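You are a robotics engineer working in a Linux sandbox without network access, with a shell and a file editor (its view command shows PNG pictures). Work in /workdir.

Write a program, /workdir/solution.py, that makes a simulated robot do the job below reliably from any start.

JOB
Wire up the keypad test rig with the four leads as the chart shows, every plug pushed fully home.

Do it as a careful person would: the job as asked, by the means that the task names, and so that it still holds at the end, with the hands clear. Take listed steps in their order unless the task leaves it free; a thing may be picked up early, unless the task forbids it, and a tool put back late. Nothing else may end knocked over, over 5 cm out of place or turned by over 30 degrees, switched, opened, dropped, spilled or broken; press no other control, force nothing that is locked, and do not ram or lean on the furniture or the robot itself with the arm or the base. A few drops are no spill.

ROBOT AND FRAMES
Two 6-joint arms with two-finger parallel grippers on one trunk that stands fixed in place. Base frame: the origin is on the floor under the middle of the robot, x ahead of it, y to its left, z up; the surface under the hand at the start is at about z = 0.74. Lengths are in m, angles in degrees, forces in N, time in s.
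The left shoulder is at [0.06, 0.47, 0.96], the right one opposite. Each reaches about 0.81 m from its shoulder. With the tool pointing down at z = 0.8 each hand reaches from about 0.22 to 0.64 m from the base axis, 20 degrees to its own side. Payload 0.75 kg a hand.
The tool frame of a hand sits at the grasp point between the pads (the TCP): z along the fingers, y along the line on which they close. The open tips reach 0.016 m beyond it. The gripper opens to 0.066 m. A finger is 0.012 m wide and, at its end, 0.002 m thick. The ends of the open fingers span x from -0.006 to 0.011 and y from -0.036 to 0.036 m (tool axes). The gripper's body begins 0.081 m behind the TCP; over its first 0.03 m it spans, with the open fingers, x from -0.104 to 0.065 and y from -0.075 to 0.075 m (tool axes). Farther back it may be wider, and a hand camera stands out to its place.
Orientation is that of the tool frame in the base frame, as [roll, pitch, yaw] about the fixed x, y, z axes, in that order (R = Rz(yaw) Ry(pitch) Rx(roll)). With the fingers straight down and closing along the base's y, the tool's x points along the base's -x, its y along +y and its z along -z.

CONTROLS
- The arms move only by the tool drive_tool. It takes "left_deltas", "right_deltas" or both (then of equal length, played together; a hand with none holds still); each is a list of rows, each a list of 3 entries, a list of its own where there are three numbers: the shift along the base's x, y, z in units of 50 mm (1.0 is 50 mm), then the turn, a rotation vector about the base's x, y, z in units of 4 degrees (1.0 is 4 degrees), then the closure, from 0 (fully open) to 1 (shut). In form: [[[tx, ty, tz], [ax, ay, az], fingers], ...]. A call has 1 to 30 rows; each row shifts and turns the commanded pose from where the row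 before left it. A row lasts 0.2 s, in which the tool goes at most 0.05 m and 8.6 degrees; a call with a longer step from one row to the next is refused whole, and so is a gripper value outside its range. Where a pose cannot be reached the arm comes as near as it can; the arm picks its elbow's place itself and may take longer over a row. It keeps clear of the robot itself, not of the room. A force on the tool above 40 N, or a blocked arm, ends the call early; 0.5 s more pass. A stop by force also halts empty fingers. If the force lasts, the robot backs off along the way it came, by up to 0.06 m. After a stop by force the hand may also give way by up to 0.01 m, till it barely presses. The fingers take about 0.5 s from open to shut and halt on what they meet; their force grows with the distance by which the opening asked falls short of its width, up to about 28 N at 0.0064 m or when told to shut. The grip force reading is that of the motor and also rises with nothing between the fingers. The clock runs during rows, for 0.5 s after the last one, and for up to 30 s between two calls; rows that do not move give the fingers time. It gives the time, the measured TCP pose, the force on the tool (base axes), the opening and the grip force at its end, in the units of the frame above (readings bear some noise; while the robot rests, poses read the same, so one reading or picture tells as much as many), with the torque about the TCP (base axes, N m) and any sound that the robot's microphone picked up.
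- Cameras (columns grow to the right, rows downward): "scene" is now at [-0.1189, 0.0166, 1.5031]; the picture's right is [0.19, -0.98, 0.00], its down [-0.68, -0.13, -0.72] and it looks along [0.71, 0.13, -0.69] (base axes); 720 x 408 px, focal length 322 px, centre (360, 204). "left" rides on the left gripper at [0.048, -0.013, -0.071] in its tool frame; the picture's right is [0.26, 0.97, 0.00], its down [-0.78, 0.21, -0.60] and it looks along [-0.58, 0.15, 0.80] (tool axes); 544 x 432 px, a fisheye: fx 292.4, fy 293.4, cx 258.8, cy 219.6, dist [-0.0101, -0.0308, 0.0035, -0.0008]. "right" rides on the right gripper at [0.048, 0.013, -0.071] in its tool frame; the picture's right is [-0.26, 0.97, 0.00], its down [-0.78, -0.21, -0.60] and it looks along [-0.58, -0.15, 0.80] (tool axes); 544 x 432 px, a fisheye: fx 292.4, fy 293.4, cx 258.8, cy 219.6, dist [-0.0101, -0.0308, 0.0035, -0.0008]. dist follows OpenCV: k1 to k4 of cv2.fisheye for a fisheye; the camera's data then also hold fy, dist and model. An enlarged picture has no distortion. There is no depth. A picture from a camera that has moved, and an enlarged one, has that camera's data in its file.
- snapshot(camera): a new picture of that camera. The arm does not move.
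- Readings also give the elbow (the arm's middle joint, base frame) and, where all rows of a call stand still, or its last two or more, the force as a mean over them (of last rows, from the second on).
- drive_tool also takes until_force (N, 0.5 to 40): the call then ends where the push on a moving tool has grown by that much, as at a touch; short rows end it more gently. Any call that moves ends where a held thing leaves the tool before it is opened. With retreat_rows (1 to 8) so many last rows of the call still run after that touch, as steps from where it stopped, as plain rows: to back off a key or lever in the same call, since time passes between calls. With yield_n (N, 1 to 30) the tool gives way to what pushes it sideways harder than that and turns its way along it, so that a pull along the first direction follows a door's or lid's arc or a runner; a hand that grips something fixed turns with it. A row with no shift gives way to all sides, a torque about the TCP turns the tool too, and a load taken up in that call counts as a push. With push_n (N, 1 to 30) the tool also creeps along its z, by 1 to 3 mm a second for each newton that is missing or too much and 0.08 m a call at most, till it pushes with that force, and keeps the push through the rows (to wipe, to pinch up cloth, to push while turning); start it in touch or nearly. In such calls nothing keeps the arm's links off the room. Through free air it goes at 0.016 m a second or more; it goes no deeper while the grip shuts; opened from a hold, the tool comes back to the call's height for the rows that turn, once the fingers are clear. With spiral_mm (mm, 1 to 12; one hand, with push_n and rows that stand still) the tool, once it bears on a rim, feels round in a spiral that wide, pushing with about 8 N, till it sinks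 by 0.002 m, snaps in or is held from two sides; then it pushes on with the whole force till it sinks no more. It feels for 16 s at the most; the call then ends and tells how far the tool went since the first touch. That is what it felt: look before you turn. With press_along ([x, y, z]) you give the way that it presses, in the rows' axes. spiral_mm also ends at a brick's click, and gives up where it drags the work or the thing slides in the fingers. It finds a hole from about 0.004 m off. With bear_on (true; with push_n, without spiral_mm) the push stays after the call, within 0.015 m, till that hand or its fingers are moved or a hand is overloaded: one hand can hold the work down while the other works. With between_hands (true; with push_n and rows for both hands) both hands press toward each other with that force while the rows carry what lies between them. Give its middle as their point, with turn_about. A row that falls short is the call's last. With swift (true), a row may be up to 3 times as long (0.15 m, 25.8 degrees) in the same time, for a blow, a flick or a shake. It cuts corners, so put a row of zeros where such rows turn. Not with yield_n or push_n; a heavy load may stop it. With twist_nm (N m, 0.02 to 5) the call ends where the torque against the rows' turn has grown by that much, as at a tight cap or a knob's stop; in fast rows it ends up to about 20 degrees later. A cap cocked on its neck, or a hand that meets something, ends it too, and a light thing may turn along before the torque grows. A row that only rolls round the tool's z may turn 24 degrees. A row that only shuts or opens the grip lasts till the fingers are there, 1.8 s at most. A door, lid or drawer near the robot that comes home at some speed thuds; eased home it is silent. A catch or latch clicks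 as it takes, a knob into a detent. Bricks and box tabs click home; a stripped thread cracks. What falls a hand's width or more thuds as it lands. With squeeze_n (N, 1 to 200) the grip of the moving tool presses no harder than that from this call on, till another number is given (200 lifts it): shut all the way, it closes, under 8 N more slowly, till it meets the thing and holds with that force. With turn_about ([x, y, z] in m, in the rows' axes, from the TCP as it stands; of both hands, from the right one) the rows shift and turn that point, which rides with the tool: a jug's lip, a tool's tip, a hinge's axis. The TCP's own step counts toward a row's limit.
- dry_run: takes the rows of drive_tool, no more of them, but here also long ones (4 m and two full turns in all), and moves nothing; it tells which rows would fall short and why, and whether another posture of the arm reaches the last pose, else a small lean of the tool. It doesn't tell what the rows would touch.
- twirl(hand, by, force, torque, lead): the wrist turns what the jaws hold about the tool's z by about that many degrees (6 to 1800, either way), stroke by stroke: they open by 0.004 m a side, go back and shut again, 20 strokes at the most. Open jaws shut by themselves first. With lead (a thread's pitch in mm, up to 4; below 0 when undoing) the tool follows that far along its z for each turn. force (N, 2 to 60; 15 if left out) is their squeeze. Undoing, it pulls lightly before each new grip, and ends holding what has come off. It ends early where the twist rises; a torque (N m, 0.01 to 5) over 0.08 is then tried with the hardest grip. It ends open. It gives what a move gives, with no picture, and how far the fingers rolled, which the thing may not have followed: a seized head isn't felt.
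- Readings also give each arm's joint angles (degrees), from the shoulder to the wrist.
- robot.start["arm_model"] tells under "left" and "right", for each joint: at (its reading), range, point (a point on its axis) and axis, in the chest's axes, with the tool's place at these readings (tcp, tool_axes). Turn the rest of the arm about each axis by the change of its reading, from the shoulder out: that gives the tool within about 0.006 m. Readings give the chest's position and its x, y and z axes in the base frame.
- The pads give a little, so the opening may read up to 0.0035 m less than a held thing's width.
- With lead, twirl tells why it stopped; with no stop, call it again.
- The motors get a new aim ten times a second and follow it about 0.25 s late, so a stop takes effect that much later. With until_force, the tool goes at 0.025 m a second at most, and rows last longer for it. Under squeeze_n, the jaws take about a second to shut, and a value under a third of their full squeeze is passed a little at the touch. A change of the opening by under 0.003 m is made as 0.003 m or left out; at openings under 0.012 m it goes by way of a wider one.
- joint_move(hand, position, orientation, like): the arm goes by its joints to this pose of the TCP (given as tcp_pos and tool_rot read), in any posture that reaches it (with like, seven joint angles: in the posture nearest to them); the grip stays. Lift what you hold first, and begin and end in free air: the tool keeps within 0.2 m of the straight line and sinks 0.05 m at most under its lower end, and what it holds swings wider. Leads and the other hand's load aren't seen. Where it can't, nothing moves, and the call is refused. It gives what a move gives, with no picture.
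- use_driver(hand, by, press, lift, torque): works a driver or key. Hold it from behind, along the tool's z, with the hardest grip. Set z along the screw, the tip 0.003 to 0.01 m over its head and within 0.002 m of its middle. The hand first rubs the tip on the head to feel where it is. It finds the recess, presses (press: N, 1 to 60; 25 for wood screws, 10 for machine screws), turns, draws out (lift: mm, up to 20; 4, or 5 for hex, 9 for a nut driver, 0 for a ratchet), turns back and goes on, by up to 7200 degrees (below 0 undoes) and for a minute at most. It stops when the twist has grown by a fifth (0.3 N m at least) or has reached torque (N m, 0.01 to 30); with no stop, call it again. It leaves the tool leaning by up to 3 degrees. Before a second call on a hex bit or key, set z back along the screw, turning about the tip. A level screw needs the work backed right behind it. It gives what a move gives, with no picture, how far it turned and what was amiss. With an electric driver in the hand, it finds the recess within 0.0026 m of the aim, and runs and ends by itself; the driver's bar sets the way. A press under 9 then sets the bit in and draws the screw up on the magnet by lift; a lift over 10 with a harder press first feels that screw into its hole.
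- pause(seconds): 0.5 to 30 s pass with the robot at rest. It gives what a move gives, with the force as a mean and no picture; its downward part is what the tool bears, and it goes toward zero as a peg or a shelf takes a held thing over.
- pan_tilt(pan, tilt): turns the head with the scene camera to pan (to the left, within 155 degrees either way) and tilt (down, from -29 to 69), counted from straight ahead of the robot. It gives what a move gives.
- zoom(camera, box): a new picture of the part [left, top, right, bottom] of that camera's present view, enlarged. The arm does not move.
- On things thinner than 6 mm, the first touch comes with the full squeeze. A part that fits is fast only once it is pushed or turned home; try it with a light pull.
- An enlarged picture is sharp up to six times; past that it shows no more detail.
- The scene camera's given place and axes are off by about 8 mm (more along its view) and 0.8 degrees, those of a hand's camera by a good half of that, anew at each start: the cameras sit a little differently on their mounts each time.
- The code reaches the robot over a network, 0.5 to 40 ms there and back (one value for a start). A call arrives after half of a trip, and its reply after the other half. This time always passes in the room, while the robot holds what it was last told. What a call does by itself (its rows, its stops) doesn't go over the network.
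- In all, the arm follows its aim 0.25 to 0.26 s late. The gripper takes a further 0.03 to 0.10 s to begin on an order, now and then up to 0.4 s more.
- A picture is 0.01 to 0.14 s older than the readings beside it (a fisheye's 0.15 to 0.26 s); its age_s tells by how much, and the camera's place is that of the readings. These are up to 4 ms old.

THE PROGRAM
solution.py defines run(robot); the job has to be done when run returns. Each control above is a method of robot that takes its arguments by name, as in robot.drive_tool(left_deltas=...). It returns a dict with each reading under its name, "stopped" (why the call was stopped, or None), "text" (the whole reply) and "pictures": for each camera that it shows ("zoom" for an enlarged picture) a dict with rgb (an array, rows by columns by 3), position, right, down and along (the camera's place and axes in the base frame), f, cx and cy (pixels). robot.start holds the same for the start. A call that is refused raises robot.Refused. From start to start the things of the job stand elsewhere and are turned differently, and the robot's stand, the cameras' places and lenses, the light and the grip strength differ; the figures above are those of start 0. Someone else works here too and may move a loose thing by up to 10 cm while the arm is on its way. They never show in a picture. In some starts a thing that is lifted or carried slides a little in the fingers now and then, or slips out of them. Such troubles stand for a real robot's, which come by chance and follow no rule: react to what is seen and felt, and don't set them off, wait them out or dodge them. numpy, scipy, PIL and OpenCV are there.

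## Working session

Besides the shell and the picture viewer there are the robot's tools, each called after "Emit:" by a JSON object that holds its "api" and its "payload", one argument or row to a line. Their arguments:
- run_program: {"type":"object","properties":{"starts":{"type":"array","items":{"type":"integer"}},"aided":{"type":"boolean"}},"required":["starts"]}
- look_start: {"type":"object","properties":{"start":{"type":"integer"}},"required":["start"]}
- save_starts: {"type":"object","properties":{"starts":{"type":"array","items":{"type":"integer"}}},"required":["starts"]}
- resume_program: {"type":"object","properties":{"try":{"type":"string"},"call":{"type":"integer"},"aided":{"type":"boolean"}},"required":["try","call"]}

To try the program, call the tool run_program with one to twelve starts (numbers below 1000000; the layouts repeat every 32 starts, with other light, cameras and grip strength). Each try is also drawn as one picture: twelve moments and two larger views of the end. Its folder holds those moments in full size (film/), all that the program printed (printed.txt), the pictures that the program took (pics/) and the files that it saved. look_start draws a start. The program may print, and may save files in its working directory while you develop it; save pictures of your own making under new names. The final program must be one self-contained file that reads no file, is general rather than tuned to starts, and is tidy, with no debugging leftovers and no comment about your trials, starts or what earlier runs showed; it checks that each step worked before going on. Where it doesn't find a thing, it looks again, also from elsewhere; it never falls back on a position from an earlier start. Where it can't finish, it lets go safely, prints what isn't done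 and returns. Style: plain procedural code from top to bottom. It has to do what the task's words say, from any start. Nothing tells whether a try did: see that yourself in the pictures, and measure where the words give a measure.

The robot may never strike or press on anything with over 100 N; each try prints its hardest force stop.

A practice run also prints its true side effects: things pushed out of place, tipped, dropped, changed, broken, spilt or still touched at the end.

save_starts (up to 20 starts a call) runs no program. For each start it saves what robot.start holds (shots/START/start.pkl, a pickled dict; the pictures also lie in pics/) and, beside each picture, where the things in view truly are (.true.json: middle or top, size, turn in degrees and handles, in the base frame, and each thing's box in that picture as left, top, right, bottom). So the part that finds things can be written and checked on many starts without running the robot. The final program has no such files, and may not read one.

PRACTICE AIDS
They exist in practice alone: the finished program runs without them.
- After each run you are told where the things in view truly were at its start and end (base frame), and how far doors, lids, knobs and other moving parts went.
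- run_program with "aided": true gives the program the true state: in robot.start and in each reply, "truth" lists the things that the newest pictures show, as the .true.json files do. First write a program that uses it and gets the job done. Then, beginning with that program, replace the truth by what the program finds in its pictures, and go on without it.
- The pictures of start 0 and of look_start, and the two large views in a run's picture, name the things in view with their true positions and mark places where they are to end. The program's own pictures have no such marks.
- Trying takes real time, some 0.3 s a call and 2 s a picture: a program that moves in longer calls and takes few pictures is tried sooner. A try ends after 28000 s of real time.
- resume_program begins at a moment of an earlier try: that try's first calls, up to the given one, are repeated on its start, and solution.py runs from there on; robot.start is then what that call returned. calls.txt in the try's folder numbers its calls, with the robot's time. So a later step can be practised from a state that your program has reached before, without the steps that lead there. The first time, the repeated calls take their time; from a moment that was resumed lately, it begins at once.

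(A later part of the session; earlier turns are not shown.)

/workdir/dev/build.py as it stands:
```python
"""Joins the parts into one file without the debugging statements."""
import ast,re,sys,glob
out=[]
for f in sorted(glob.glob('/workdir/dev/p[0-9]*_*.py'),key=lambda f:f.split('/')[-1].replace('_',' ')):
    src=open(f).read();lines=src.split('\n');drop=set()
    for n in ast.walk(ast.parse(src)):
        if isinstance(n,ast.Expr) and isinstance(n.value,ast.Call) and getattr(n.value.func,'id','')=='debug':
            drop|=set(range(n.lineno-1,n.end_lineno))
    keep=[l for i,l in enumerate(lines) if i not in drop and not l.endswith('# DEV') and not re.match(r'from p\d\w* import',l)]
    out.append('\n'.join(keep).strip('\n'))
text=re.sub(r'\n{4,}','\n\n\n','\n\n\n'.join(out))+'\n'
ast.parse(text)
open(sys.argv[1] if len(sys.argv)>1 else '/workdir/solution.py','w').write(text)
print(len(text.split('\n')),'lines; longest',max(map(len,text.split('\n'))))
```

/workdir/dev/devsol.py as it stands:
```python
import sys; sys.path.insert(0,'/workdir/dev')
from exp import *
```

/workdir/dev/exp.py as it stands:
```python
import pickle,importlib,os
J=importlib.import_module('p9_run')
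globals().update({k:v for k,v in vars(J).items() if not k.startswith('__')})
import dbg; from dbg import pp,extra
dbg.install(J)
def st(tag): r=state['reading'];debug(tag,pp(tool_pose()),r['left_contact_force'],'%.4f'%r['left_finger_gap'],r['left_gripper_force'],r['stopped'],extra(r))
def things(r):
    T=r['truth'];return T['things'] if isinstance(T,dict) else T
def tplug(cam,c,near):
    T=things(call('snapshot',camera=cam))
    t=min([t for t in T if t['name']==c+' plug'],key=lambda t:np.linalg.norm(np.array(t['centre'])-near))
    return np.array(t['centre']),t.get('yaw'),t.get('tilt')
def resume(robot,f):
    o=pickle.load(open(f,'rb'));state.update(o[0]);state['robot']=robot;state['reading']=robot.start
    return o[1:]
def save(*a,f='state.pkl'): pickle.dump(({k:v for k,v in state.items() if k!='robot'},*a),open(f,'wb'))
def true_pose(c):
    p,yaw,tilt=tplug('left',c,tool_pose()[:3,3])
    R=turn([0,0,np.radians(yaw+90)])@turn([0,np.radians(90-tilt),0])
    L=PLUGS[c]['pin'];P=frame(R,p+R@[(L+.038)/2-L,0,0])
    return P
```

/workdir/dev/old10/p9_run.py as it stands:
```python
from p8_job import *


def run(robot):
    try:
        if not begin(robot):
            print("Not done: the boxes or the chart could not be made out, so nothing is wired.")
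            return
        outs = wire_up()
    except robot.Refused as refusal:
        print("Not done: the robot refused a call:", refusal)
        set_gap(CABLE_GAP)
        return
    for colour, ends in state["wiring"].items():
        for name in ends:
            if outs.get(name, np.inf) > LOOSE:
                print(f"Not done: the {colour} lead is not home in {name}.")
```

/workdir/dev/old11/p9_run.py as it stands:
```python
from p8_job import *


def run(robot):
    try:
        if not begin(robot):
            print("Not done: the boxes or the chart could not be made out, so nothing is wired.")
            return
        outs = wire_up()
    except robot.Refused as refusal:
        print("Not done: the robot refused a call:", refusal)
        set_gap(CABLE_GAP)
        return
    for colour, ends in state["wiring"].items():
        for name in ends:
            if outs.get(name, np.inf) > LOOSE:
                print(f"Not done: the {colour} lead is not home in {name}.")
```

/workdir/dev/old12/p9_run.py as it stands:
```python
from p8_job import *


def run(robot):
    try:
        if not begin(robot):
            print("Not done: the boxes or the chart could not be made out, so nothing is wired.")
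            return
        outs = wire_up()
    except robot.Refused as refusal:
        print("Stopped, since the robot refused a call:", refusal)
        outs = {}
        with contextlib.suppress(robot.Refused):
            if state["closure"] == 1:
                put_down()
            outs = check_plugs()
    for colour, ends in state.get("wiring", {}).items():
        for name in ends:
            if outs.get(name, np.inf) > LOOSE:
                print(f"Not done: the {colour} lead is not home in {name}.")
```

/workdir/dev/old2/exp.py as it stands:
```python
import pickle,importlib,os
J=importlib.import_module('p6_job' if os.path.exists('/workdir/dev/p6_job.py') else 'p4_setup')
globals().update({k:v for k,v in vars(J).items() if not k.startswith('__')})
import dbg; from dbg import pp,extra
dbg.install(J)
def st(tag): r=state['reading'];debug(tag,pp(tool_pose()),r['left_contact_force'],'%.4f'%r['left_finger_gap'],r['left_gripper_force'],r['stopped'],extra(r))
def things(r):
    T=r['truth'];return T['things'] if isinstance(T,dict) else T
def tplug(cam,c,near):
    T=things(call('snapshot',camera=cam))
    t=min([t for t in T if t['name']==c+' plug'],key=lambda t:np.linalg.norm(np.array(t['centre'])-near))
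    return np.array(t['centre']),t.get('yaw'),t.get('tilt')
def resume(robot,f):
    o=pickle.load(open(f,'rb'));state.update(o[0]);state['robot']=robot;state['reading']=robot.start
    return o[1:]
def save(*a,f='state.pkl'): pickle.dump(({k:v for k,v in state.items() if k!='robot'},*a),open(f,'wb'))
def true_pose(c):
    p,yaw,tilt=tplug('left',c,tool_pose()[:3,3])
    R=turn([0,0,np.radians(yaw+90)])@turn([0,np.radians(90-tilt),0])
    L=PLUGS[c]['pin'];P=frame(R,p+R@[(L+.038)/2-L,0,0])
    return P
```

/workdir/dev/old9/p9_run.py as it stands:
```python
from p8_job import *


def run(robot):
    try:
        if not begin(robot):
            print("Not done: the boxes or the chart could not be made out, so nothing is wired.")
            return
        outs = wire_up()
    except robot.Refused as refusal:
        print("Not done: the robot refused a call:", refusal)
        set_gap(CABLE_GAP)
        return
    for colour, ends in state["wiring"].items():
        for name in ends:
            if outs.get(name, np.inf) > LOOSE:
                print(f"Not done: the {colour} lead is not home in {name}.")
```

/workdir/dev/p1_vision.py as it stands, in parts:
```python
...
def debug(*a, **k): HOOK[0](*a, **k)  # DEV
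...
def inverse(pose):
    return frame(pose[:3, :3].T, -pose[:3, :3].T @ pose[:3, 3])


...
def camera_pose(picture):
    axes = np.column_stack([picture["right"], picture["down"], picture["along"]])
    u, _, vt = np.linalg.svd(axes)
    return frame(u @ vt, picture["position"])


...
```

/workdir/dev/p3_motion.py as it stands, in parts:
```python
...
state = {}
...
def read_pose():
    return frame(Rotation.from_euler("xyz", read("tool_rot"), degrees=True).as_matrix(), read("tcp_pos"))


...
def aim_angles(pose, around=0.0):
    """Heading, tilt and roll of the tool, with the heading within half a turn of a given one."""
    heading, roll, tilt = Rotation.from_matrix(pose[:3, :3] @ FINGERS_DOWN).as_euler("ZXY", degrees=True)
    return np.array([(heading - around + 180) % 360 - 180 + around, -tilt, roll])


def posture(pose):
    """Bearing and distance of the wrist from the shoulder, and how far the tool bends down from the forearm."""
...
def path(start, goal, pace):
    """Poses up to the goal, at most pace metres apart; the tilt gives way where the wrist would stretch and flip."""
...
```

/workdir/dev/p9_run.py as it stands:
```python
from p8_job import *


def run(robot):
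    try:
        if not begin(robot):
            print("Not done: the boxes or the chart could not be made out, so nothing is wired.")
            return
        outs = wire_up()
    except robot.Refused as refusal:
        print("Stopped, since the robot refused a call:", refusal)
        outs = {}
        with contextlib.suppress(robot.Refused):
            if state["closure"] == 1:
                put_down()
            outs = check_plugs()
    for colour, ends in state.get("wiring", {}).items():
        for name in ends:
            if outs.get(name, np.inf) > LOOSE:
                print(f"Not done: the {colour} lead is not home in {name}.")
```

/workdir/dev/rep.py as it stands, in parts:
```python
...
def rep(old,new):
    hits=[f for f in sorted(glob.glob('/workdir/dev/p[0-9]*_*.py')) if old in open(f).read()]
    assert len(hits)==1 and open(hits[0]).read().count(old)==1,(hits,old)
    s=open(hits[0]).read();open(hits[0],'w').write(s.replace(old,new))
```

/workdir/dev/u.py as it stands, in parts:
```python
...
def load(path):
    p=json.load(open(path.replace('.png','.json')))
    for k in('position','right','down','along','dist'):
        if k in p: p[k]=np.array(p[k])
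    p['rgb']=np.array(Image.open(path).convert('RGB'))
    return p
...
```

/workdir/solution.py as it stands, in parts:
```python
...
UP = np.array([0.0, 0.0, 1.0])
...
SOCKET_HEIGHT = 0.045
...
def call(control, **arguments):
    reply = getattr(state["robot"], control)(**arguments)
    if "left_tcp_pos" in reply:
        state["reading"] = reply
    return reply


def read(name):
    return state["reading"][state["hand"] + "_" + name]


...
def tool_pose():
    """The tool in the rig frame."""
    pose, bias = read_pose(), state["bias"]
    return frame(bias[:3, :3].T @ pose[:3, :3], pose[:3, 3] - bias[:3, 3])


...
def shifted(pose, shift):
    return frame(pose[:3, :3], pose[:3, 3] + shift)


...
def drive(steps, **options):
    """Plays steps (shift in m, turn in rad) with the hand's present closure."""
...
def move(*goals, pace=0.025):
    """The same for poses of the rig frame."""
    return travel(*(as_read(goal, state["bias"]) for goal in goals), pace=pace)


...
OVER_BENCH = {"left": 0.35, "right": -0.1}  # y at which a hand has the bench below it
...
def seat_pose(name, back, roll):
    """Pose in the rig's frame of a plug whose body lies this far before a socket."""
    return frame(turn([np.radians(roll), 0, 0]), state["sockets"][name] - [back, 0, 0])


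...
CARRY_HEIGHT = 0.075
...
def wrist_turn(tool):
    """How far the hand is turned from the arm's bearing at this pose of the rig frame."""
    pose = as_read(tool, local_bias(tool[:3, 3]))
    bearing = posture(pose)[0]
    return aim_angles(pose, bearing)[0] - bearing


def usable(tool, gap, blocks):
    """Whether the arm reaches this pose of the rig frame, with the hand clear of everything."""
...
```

View /tmp/b.png

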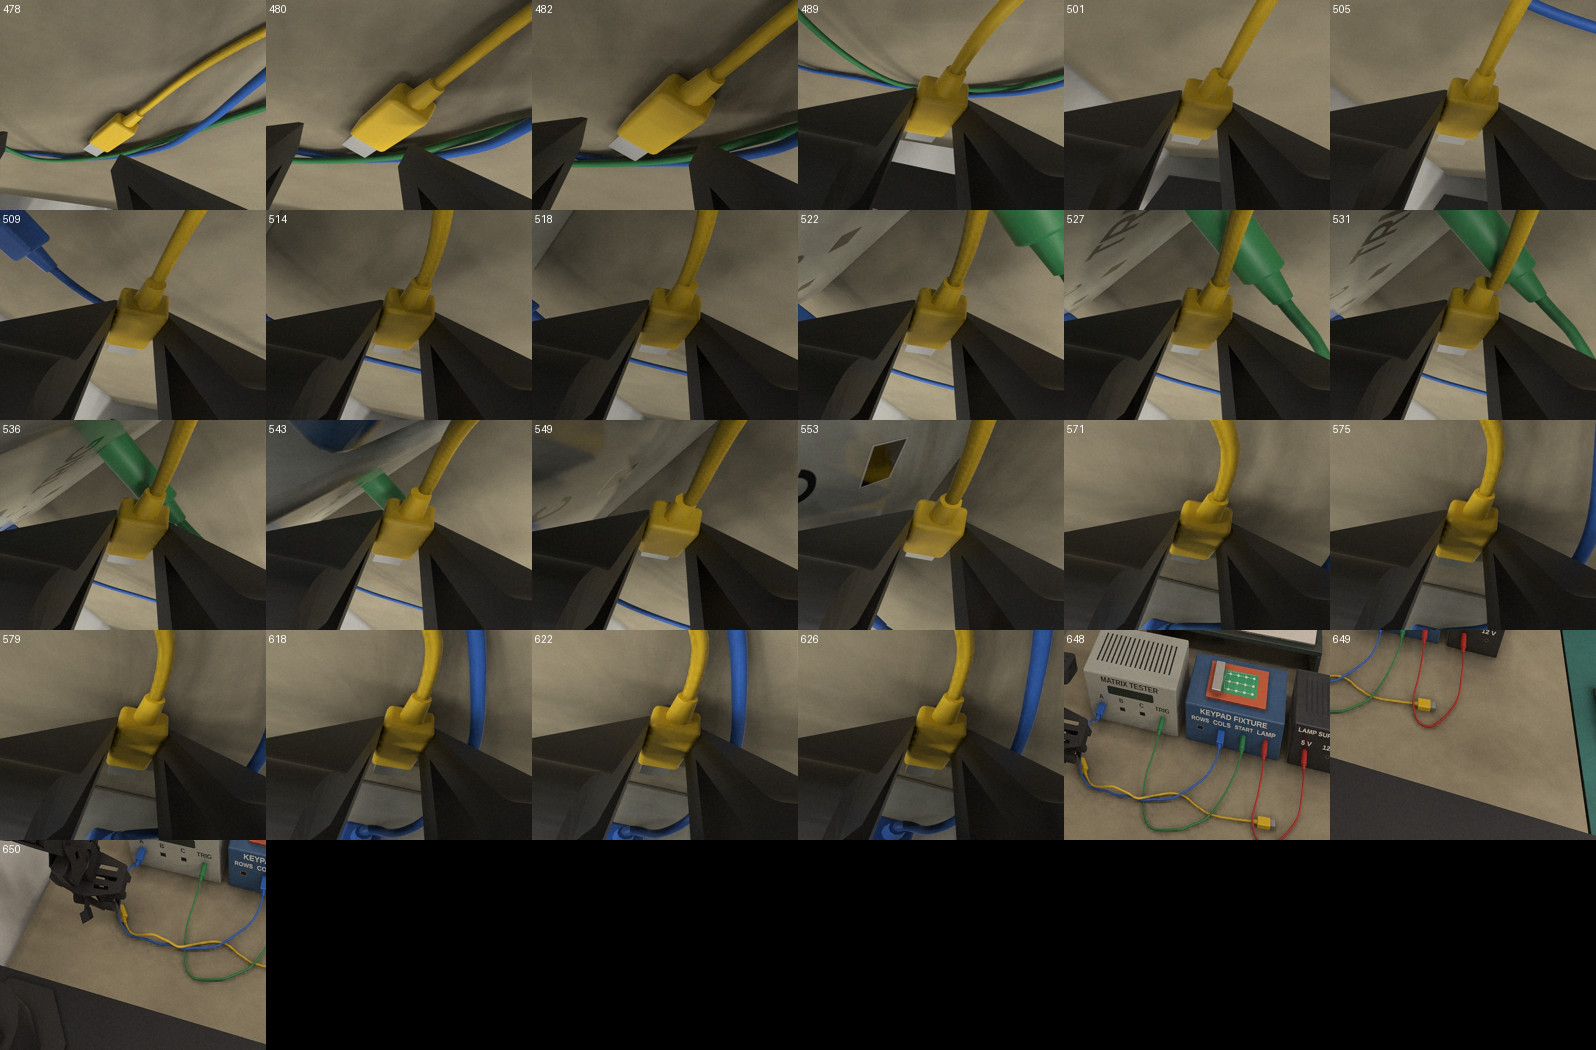

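```bash
cd /workdir/dev; cat t2.py | head -40; cat > t6.py <<'E'
import sys,glob,json,os,pickle,numpy as np
from p9_run import *
np.set_printoptions(precision=1,suppress=True,linewidth=200)
s=pickle.load(open(sorted(glob.glob('../shots/*/start.pkl'))[0],'rb'))
m=s['arm_model']['left'];print({k:m[k] for k in ('at','range')})
state.update(hand='left',reading=s)
mount=inverse(camera_pose(s['pictures']['left']))@read_pose()
r='../runs/085_start233/pics/'
for f in sorted(glob.glob(r+'*.json'),key=lambda f:int(os.path.basename(f).split('_')[0])):
    n=int(os.path.basename(f).split('_')[0]);j=json.load(open(f))
    if 470<n<830 and j['position'][2]<1.3:
        T=camera_pose(j)@mount;p=posture(T);a=aim_angles(T,p[0])
        print(n,T[:3,3]*1000,a,'bearing %.0f dist %.3f bend %.0f wrist %.0f'%(*p,a[0]-p[0]))
E
python t6.py
```

```text
from ev import *
import time
J.HOOK[0]=lambda *a,**k:print(*a)
def load_state(f):
    state.clear();state.update(pickle.load(open(f,'rb'))[0])
    if 'hands' not in state:
        state['hand']='left';state['rig_place']=state['rig0'][:3,3]
        state['hands']={'right':dict(hand='right',closure=0,mount=state['mount'],bias=state['bias'],local={'5 V':state['local']['5 V']})}
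        state['hand_for']={n:'left' for n in state['local']}
        if posture_at(seat_pose('5 V',0,0)@grasp_pose(26))[1]>0.662: state['hand_for']['5 V']='right';del state['local']['5 V']
if __name__=='__main__':
  for f in sys.argv[1:]:
    r,n=f.split('/');r='../runs/'+r.replace('_','_start')
    load_state(r+'/s%s.pkl'%n);print('==',f)
    t=time.time();_,cost,colour,hand,action,d=next_step(lead_scores(load_map(r+'/m%s.png'%n),state['bench']['scene']))
    print('  ->',colour,hand,action.__name__,'%.1f'%cost,d[0][:2,3]*1000,aim_angles(d[1]),d[2],None if d[3] is None else d[3][:2,3]*1000,'%.1fs'%(time.time()-t))
{'at': [37.76, -4.45, 0.0, 92.62, 0.02, 93.03, 37.62], 'range': [[-175.0, 175.0], [-104.0, 70.0], [0.0, 0.0], [2.0, 178.0], [-175.0, 175.0], [-105.0, 126.0], [-175.0, 175.0]]}
478 [349.5 159.6 815.9] [-214.1   25.6  -15. ] bearing -50 dist 0.521 bend 91 wrist -164
480 [326.  160.3 786.3] [-210.6   25.8  -15.3] bearing -51 dist 0.506 bend 86 wrist -159
482 [319.5 159.5 776.6] [-210.1   25.2  -15. ] bearing -52 dist 0.501 bend 84 wrist -158
489 [336.7 159.8 821.5] [-210.5   26.6  -15.6] bearing -50 dist 0.517 bend 93 wrist -160
501 [326.6 419.2 823.7] [132.9  25.4 -19. ] bearing -29 dist 0.323 bend 58 wrist 161
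505 [351.1 393.9 814.2] [128.1  25.4 -20.4] bearing -32 dist 0.347 bend 58 wrist 160
509 [404.5 349.4 804.2] [128.8  25.6 -22.3] bearing -34 dist 0.415 bend 65 wrist 163
514 [402.9 295.5 790.4] [123.5  25.8 -22.2] bearing -40 dist 0.439 bend 67 wrist 164
518 [407.9 289.3 795.6] [121.5  24.7 -23.5] bearing -41 dist 0.439 bend 66 wrist 163
522 [427.  276.3 795.4] [122.   24.6 -25.1] bearing -41 dist 0.461 bend 69 wrist 163
527 [433.7 259.8 798.3] [121.7  23.9 -25.7] bearing -43 dist 0.474 bend 71 wrist 164
531 [432.  251.5 801.3] [120.2  23.5 -26.3] bearing -44 dist 0.474 bend 70 wrist 164
536 [437.1 236.4 806.5] [121.4  24.7 -27.1] bearing -45 dist 0.494 bend 76 wrist 166
543 [443.6 217.2 810.6] [119.4  23.  -28.7] bearing -47 dist 0.502 bend 76 wrist 166
549 [442.2 297.6 783.4] [115.7  21.3 -29. ] bearing -40 dist 0.433 bend 54 wrist 156
553 [449.9 317.  773.5] [104.4  15.6 -33. ] bearing -37 dist 0.381 bend 27 wrist 142
571 [409.5 394.5 761.1] [ 3.9 20.  -6.5] bearing -12 dist 0.286 bend 5 wrist 16
575 [405.4 395.9 758.4] [ 2.6 18.9 -5.6] bearing -12 dist 0.286 bend 6 wrist 14
579 [416.9 392.2 758.4] [ 3.2 16.3 -5.4] bearing -12 dist 0.307 bend 11 wrist 15
618 [415.1 398.  758.3] [ 1.1 20.4 -5. ] bearing -11 dist 0.291 bend 5 wrist 12
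622 [413.  398.6 757.9] [ 2.2 20.5 -5.5] bearing -11 dist 0.288 bend 4 wrist 13
626 [420.1 395.1 759.4] [ 5.6 21.3 -7.3] bearing -12 dist 0.292 bend 3 wrist 17
653 [324.2 383.8 835.9] [ 4.5 15.2 -7.8] bearing -17 dist 0.229 bend 22 wrist 22
655 [325.1 377.7 833.3] [ 6.  14.9 -8.6] bearing -18 dist 0.231 bend 21 wrist 24
662 [331.8 369.8 776. ] [  7.9  15.4 -10. ] bearing -19 dist 0.227 bend 5 wrist 27
670 [277.6 428.  960.9] [14.   4.6 -6.2] bearing -7 dist 0.281 bend 66 wrist 21
673 [291.1 415.5 949. ] [24.8  5.7 -8.8] bearing -10 dist 0.275 bend 60 wrist 35
675 [293.5 410.5 939.3] [29.1  5.7 -9.9] bearing -11 dist 0.269 bend 56 wrist 40
683 [296.6 403.8 865. ] [ 35.7   4.8 -10.9] bearing -13 dist 0.229 bend 37 wrist 48
691 [297.5 398.7 827.9] [ 41.7   4.4 -11.6] bearing -14 dist 0.215 bend 26 wrist 56
715 [266.4 427.8 971.7] [28.  -0.5 -4.9] bearing -7 dist 0.292 bend 73 wrist 35
718 [282.3 404.6 956.4] [37.6  0.7 -7.4] bearing -13 dist 0.286 bend 65 wrist 50
720 [286.1 395.1 941.4] [41.5  0.7 -8.3] bearing -15 dist 0.278 bend 60 wrist 56
727 [290.  386.  868.8] [46.   0.4 -8.8] bearing -17 dist 0.241 bend 42 wrist 63
750 [266.5 420.2 974.8] [30.9 -0.9 -5. ] bearing -9 dist 0.295 bend 73 wrist 40
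753 [271.2 348.2 963. ] [-19.6  -1.3  -4.3] bearing -26 dist 0.319 bend 72 wrist 7
755 [275.2 301.7 954.6] [-10.7  -1.7  -4.1] bearing -35 dist 0.334 bend 69 wrist 24
758 [294.  309.4 932.3] [10.4  2.  -7.1] bearing -32 dist 0.312 bend 58 wrist 42
760 [298.3 313.9 918.7] [16.7  2.5 -8.2] bearing -31 dist 0.302 bend 53 wrist 47
767 [303.4 324.9 831.2] [29.1  2.2 -9.4] bearing -29 dist 0.261 bend 32 wrist 58
775 [270.3 412.2 974.6] [26.2 -0.1 -5.4] bearing -11 dist 0.297 bend 72 wrist 38
777 [271.2 348.2 961.4] [-19.7  -1.2  -4.2] bearing -26 dist 0.317 bend 72 wrist 7
779 [277.3 299.  955.2] [-10.5  -1.4  -4.1] bearing -35 dist 0.337 bend 69 wrist 25
782 [291.3 320.3 932. ] [ 1.2  3.5 -6.8] bearing -30 dist 0.305 bend 58 wrist 31
784 [348.6 406.9 770.2] [ 28.6 -11.4  -9.9] bearing -3 dist 0.308 bend 36 wrist 31
792 [273.9 369.2 957. ] [47.  -3.8 -2. ] bearing -22 dist 0.306 bend 70 wrist 69
794 [278.9 303.5 952.1] [-26.4  -2.6  -4. ] bearing -34 dist 0.341 bend 70 wrist 8
797 [280.5 277.7 951.9] [-14.1  -2.   -3.8] bearing -38 dist 0.350 bend 69 wrist 24
800 [296.4 261.8 936.5] [ 9.4  0.4 -6.4] bearing -39 dist 0.345 bend 60 wrist 48
802 [300.  259.4 924.5] [16.5  0.3 -7.2] bearing -39 dist 0.339 bend 57 wrist 55
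809 [309.4 250.4 837.3] [29.  -0.6 -8.1] bearing -39 dist 0.316 bend 38 wrist 68
817 [266.5 389.9 973.6] [30.9 -2.1 -4.5] bearing -17 dist 0.302 bend 73 wrist 48
819 [273.2 326.8 961.7] [-23.1  -1.5  -4.3] bearing -30 dist 0.329 bend 72 wrist 7
821 [277.6 289.  954.8] [-12.6  -1.9  -3.9] bearing -37 dist 0.343 bend 69 wrist 24
824 [293.5 317.8 925.7] [ 1.3  3.9 -6.9] bearing -30 dist 0.302 bend 56 wrist 32
826 [300.2 328.6 912.6] [ 6.1  5.8 -8.2] bearing -28 dist 0.288 bend 50 wrist 34
828 [301.1 329.7 911.2] [ 6.5  5.8 -8.3] bearing -28 dist 0.287 bend 50 wrist 34
```

```bash
cd /workdir/dev; mkdir -p old13; cp p*.py old13/; cat rep.py; grep -n "def path" -A12 p3_motion.py; grep -n "def park" -A8 p4_setup.py; grep -n "def plan_draw" -A12 p5_plan.py; grep -n "def plug_in" -A12 p7_insert.py; cat p9_run.py | head -70; cat lib.py | head -30
```

```text
import glob
def rep(old,new):
    hits=[f for f in sorted(glob.glob('/workdir/dev/p[0-9]*_*.py')) if old in open(f).read()]
    assert len(hits)==1 and open(hits[0]).read().count(old)==1,(hits,old)
    s=open(hits[0]).read();open(hits[0],'w').write(s.replace(old,new))
115:def path(start, goal, pace):
116-    """Poses up to the goal, at most pace metres apart; the tilt gives way where the wrist would stretch and flip."""
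117-    first, last = (aim_angles(pose, posture(pose)[0]) for pose in (start, goal))
118-    count = int(max(np.linalg.norm(goal[:3, 3] - start[:3, 3]) / pace, np.abs(last - first).sum() / 6)) + 1
119-    poses = []
120-    for share in np.arange(1, count + 1) / count:
121-        angles, place = first + share * (last - first), start[:3, 3] + share * (goal[:3, 3] - start[:3, 3])
122-        while angles[1] > 0 and posture(frame(aim(*angles), place))[2] < 5:
123-            angles[1] -= 1
124-        poses.append(frame(aim(*angles), place))
125-    return poses
126-
127-
130:def park():
131-    """Takes the hand up and then out of the view of the head's camera."""
132-    pose = read_pose()
133-    if np.linalg.norm(difference(pose, PARKED[state["hand"]])[:3]) > 0.03:
134-        travel(shifted(pose, UP * max(0.0, TRAVEL_Z - tool_pose()[2, 3])), PARKED[state["hand"]], pace=0.04)
135-
136-
137-def take_on(hand, names, farthest):
138-    """Gets a hand ready for those of these sockets that have none yet and need its wrist no farther out than this."""
175:def plan_draw(colour, name, plug, grasp, far_plug, room, blocks):
176-    """Where to take a plug on the way to its socket so that the other plug comes to lie well: cost, tool pose."""
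177-    rear = apply(plug, [-BODY - SLEEVE, 0, 0])
178-    far_end, = set(state["wiring"][colour]) - {name}
179-    then = state["sockets"][name] - 0.09 * AHEAD
180-    for cost, goal in plan_drag(far_plug, far_end, rear, PLUGS[colour]["cable"] - 0.02, room, then):
181-        tool = shifted(plug @ grasp, goal[:3, 3] - rear + CARRY_HEIGHT * UP)
182-        if usable(tool, 0.016, blocks):
183-            return cost, tool
184-    return 10, None
185-
186-
187-def note(colour, kind, pose):
110:def plug_in(colour, name, held):
111-    """Carries the held plug to its socket and pushes it home; tells whether that worked."""
112-    state["bias"], pin = local_bias(state["sockets"][name]), PLUGS[colour]["pin"]
113-    roll = least_roll(name, inverse(held))
114-    move(shifted(seat_pose(name, 0.08, roll) @ inverse(held), UP * (CARRY_HEIGHT - SOCKET_HEIGHT + 0.012)), pace=0.02)
115-    for attempt, target in enumerate(([0, 0.3], [0, 0.3], [0, 1.4], [0, -0.8], [1, 0.3], [-1, 0.3])):
116-        held = line_up(colour, name, held, roll)
117-        if held is None:
118-            break
119-        debug("  lined", save=(colour, name, held))
120-        if press_in(colour, name, held, np.array(target) / 1000, pin - DETENT - 0.003 if attempt < 2 else 0):
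121-            state["snapped"][name] = colour
122-            state["tried"] = [entry for entry in state["tried"] if entry[0] not in (colour, name)]
from p8_job import *


def run(robot):
    try:
        if not begin(robot):
            print("Not done: the boxes or the chart could not be made out, so nothing is wired.")
            return
        outs = wire_up()
    except robot.Refused as refusal:
        print("Stopped, since the robot refused a call:", refusal)
        outs = {}
        with contextlib.suppress(robot.Refused):
            if state["closure"] == 1:
                put_down()
            outs = check_plugs()
    for colour, ends in state.get("wiring", {}).items():
        for name in ends:
            if outs.get(name, np.inf) > LOOSE:
                print(f"Not done: the {colour} lead is not home in {name}.")
import numpy as np
from scipy.spatial.transform import Rotation as Ro
np.set_printoptions(precision=4,suppress=True,linewidth=200)
def tool(yaw,tilt,roll=0):
    R0=np.array([[-1,0,0],[0,1,0],[0,0,-1.]])
    return Ro.from_euler('z',yaw,degrees=True).as_matrix()@Ro.from_euler('x',roll,degrees=True).as_matrix()@Ro.from_euler('y',-tilt,degrees=True).as_matrix()@R0
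class B: pass
G=B()
def init(robot):
    G.robot=robot;G.r=robot.start;G.grip={'left':0,'right':0}
def pose(h):
    return np.array(G.r[h+'_tcp_pos']),Ro.from_euler('xyz',G.r[h+'_tool_rot'],degrees=True).as_matrix()
def show(h,tag=''):
    r=G.r;print(tag,'t',r['t'],r[h+'_tcp_pos'],r[h+'_tool_rot'],'F',r[h+'_contact_force'],'gap',r[h+'_finger_gap'],r[h+'_gripper_force'],r['stopped'] or '')
def rel(h,d=(0,0,0),w=(0,0,0),n=None,grip=None,still=0,step=0.03,**kw):
    if grip is not None: G.grip[h]=grip
    d=np.array(d,float);w=np.array(w,float)
    if n is None: n=max(1,int(np.ceil(max(np.linalg.norm(d)/step,np.linalg.norm(w)/6))))
    rows=[[list(d/n/0.05),list(w/n/4),G.grip[h]]]*n+[[[0,0,0],[0,0,0],G.grip[h]]]*still
    G.r=G.robot.drive_tool(**{h+'_deltas':rows},**kw);return G.r
def goto(h,P,R,**kw):
    p,r=pose(h)
    return rel(h,np.array(P)-p,Ro.from_matrix(R@r.T).as_rotvec(degrees=True),**kw)
def extra(r):
    return [l for l in r['text'].split('\n') if not l.startswith(('left_','right_','t:','chest','head pan','left joints','right joints'))]
def proj(p,X):
    X=np.atleast_2d(X)-p['position']
    c=np.stack([X@p['right'],X@p['down'],X@p['along']],-1)
    if p.get('model')=='fisheye':
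        r=np.hypot(c[:,0],c[:,1]);th=np.arctan2(r,c[:,2]);k=p['dist']
```

```bash
cd /workdir/dev; python - <<'E'
from rep import rep
rep('''    first, last = (aim_angles(pose, posture(pose)[0]) for pose in (start, goal))
''','''    # Near half a turn, the side on which the wrist's joint now stands settles which way round a heading counts.
    wrist = read("joint angles")[-1] * (1 if state["hand"] == "left" else -1)
    first, last = (aim_angles(pose, posture(pose)[0] + wrist / 6) for pose in (start, goal))
''')
rep('''        if usable(tool, 0.016, blocks):
            return cost, tool
''','''        if usable(tool, 0.016, blocks) and abs(wrist_turn(tool) - wrist_turn(plug @ grasp)) < 120:
            return cost, tool
''')
rep('''    move(shifted(seat_pose(name, 0.08, roll) @ inverse(held), UP * (CARRY_HEIGHT - SOCKET_HEIGHT + 0.012)), pace=0.02)
''','''    ready = shifted(seat_pose(name, 0.08, roll) @ inverse(held), UP * (CARRY_HEIGHT - SOCKET_HEIGHT + 0.012))
    move(ready, pace=0.02)
    if abs(aim_angles(tool_pose())[0] - aim_angles(ready)[0]) > 25:
        debug("  NOT TURNED", aim_angles(tool_pose()), aim_angles(ready), read("joint angles"))
        return False
''')
rep('''def park():
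    """Takes the hand up and then out of the view of the head's camera."""
    pose = read_pose()
''','''def unflip():
    """Lifts the hand and brings a wrist that has flipped over back to its usual posture."""
    debug("  UNFLIP", read("joint angles"), read("tcp_pos"))
    over = np.array([0.3, OVER_BENCH[state["hand"]], 1.05])
    for _ in range(4):
        pose = read_pose()
        if pose[2, 3] < 1.0:
            drive([np.r_[(over - pose[:3, 3]) * [0.3, 0.3, 1] / 8, 0, 0, 0]] * 8)
    if read_pose()[2, 3] > 0.95:
        call("joint_move", hand=state["hand"], position=over.tolist(), orientation=[180, 0, 180],
             like=[0, 0, 0, 90, 0, 90, 0])
    debug("  unflipped", read("joint angles"), read("tcp_pos"), state["reading"]["stopped"])


def park():
    """Takes the hand up and then out of the view of the head's camera."""
    if abs(read("joint angles")[4]) > 110:
        unflip()
    pose = read_pose()
''')
E
python build.py /tmp/built_test.py; cp devsol.py ../solution.py
```

```text
1709 lines; longest 120
```

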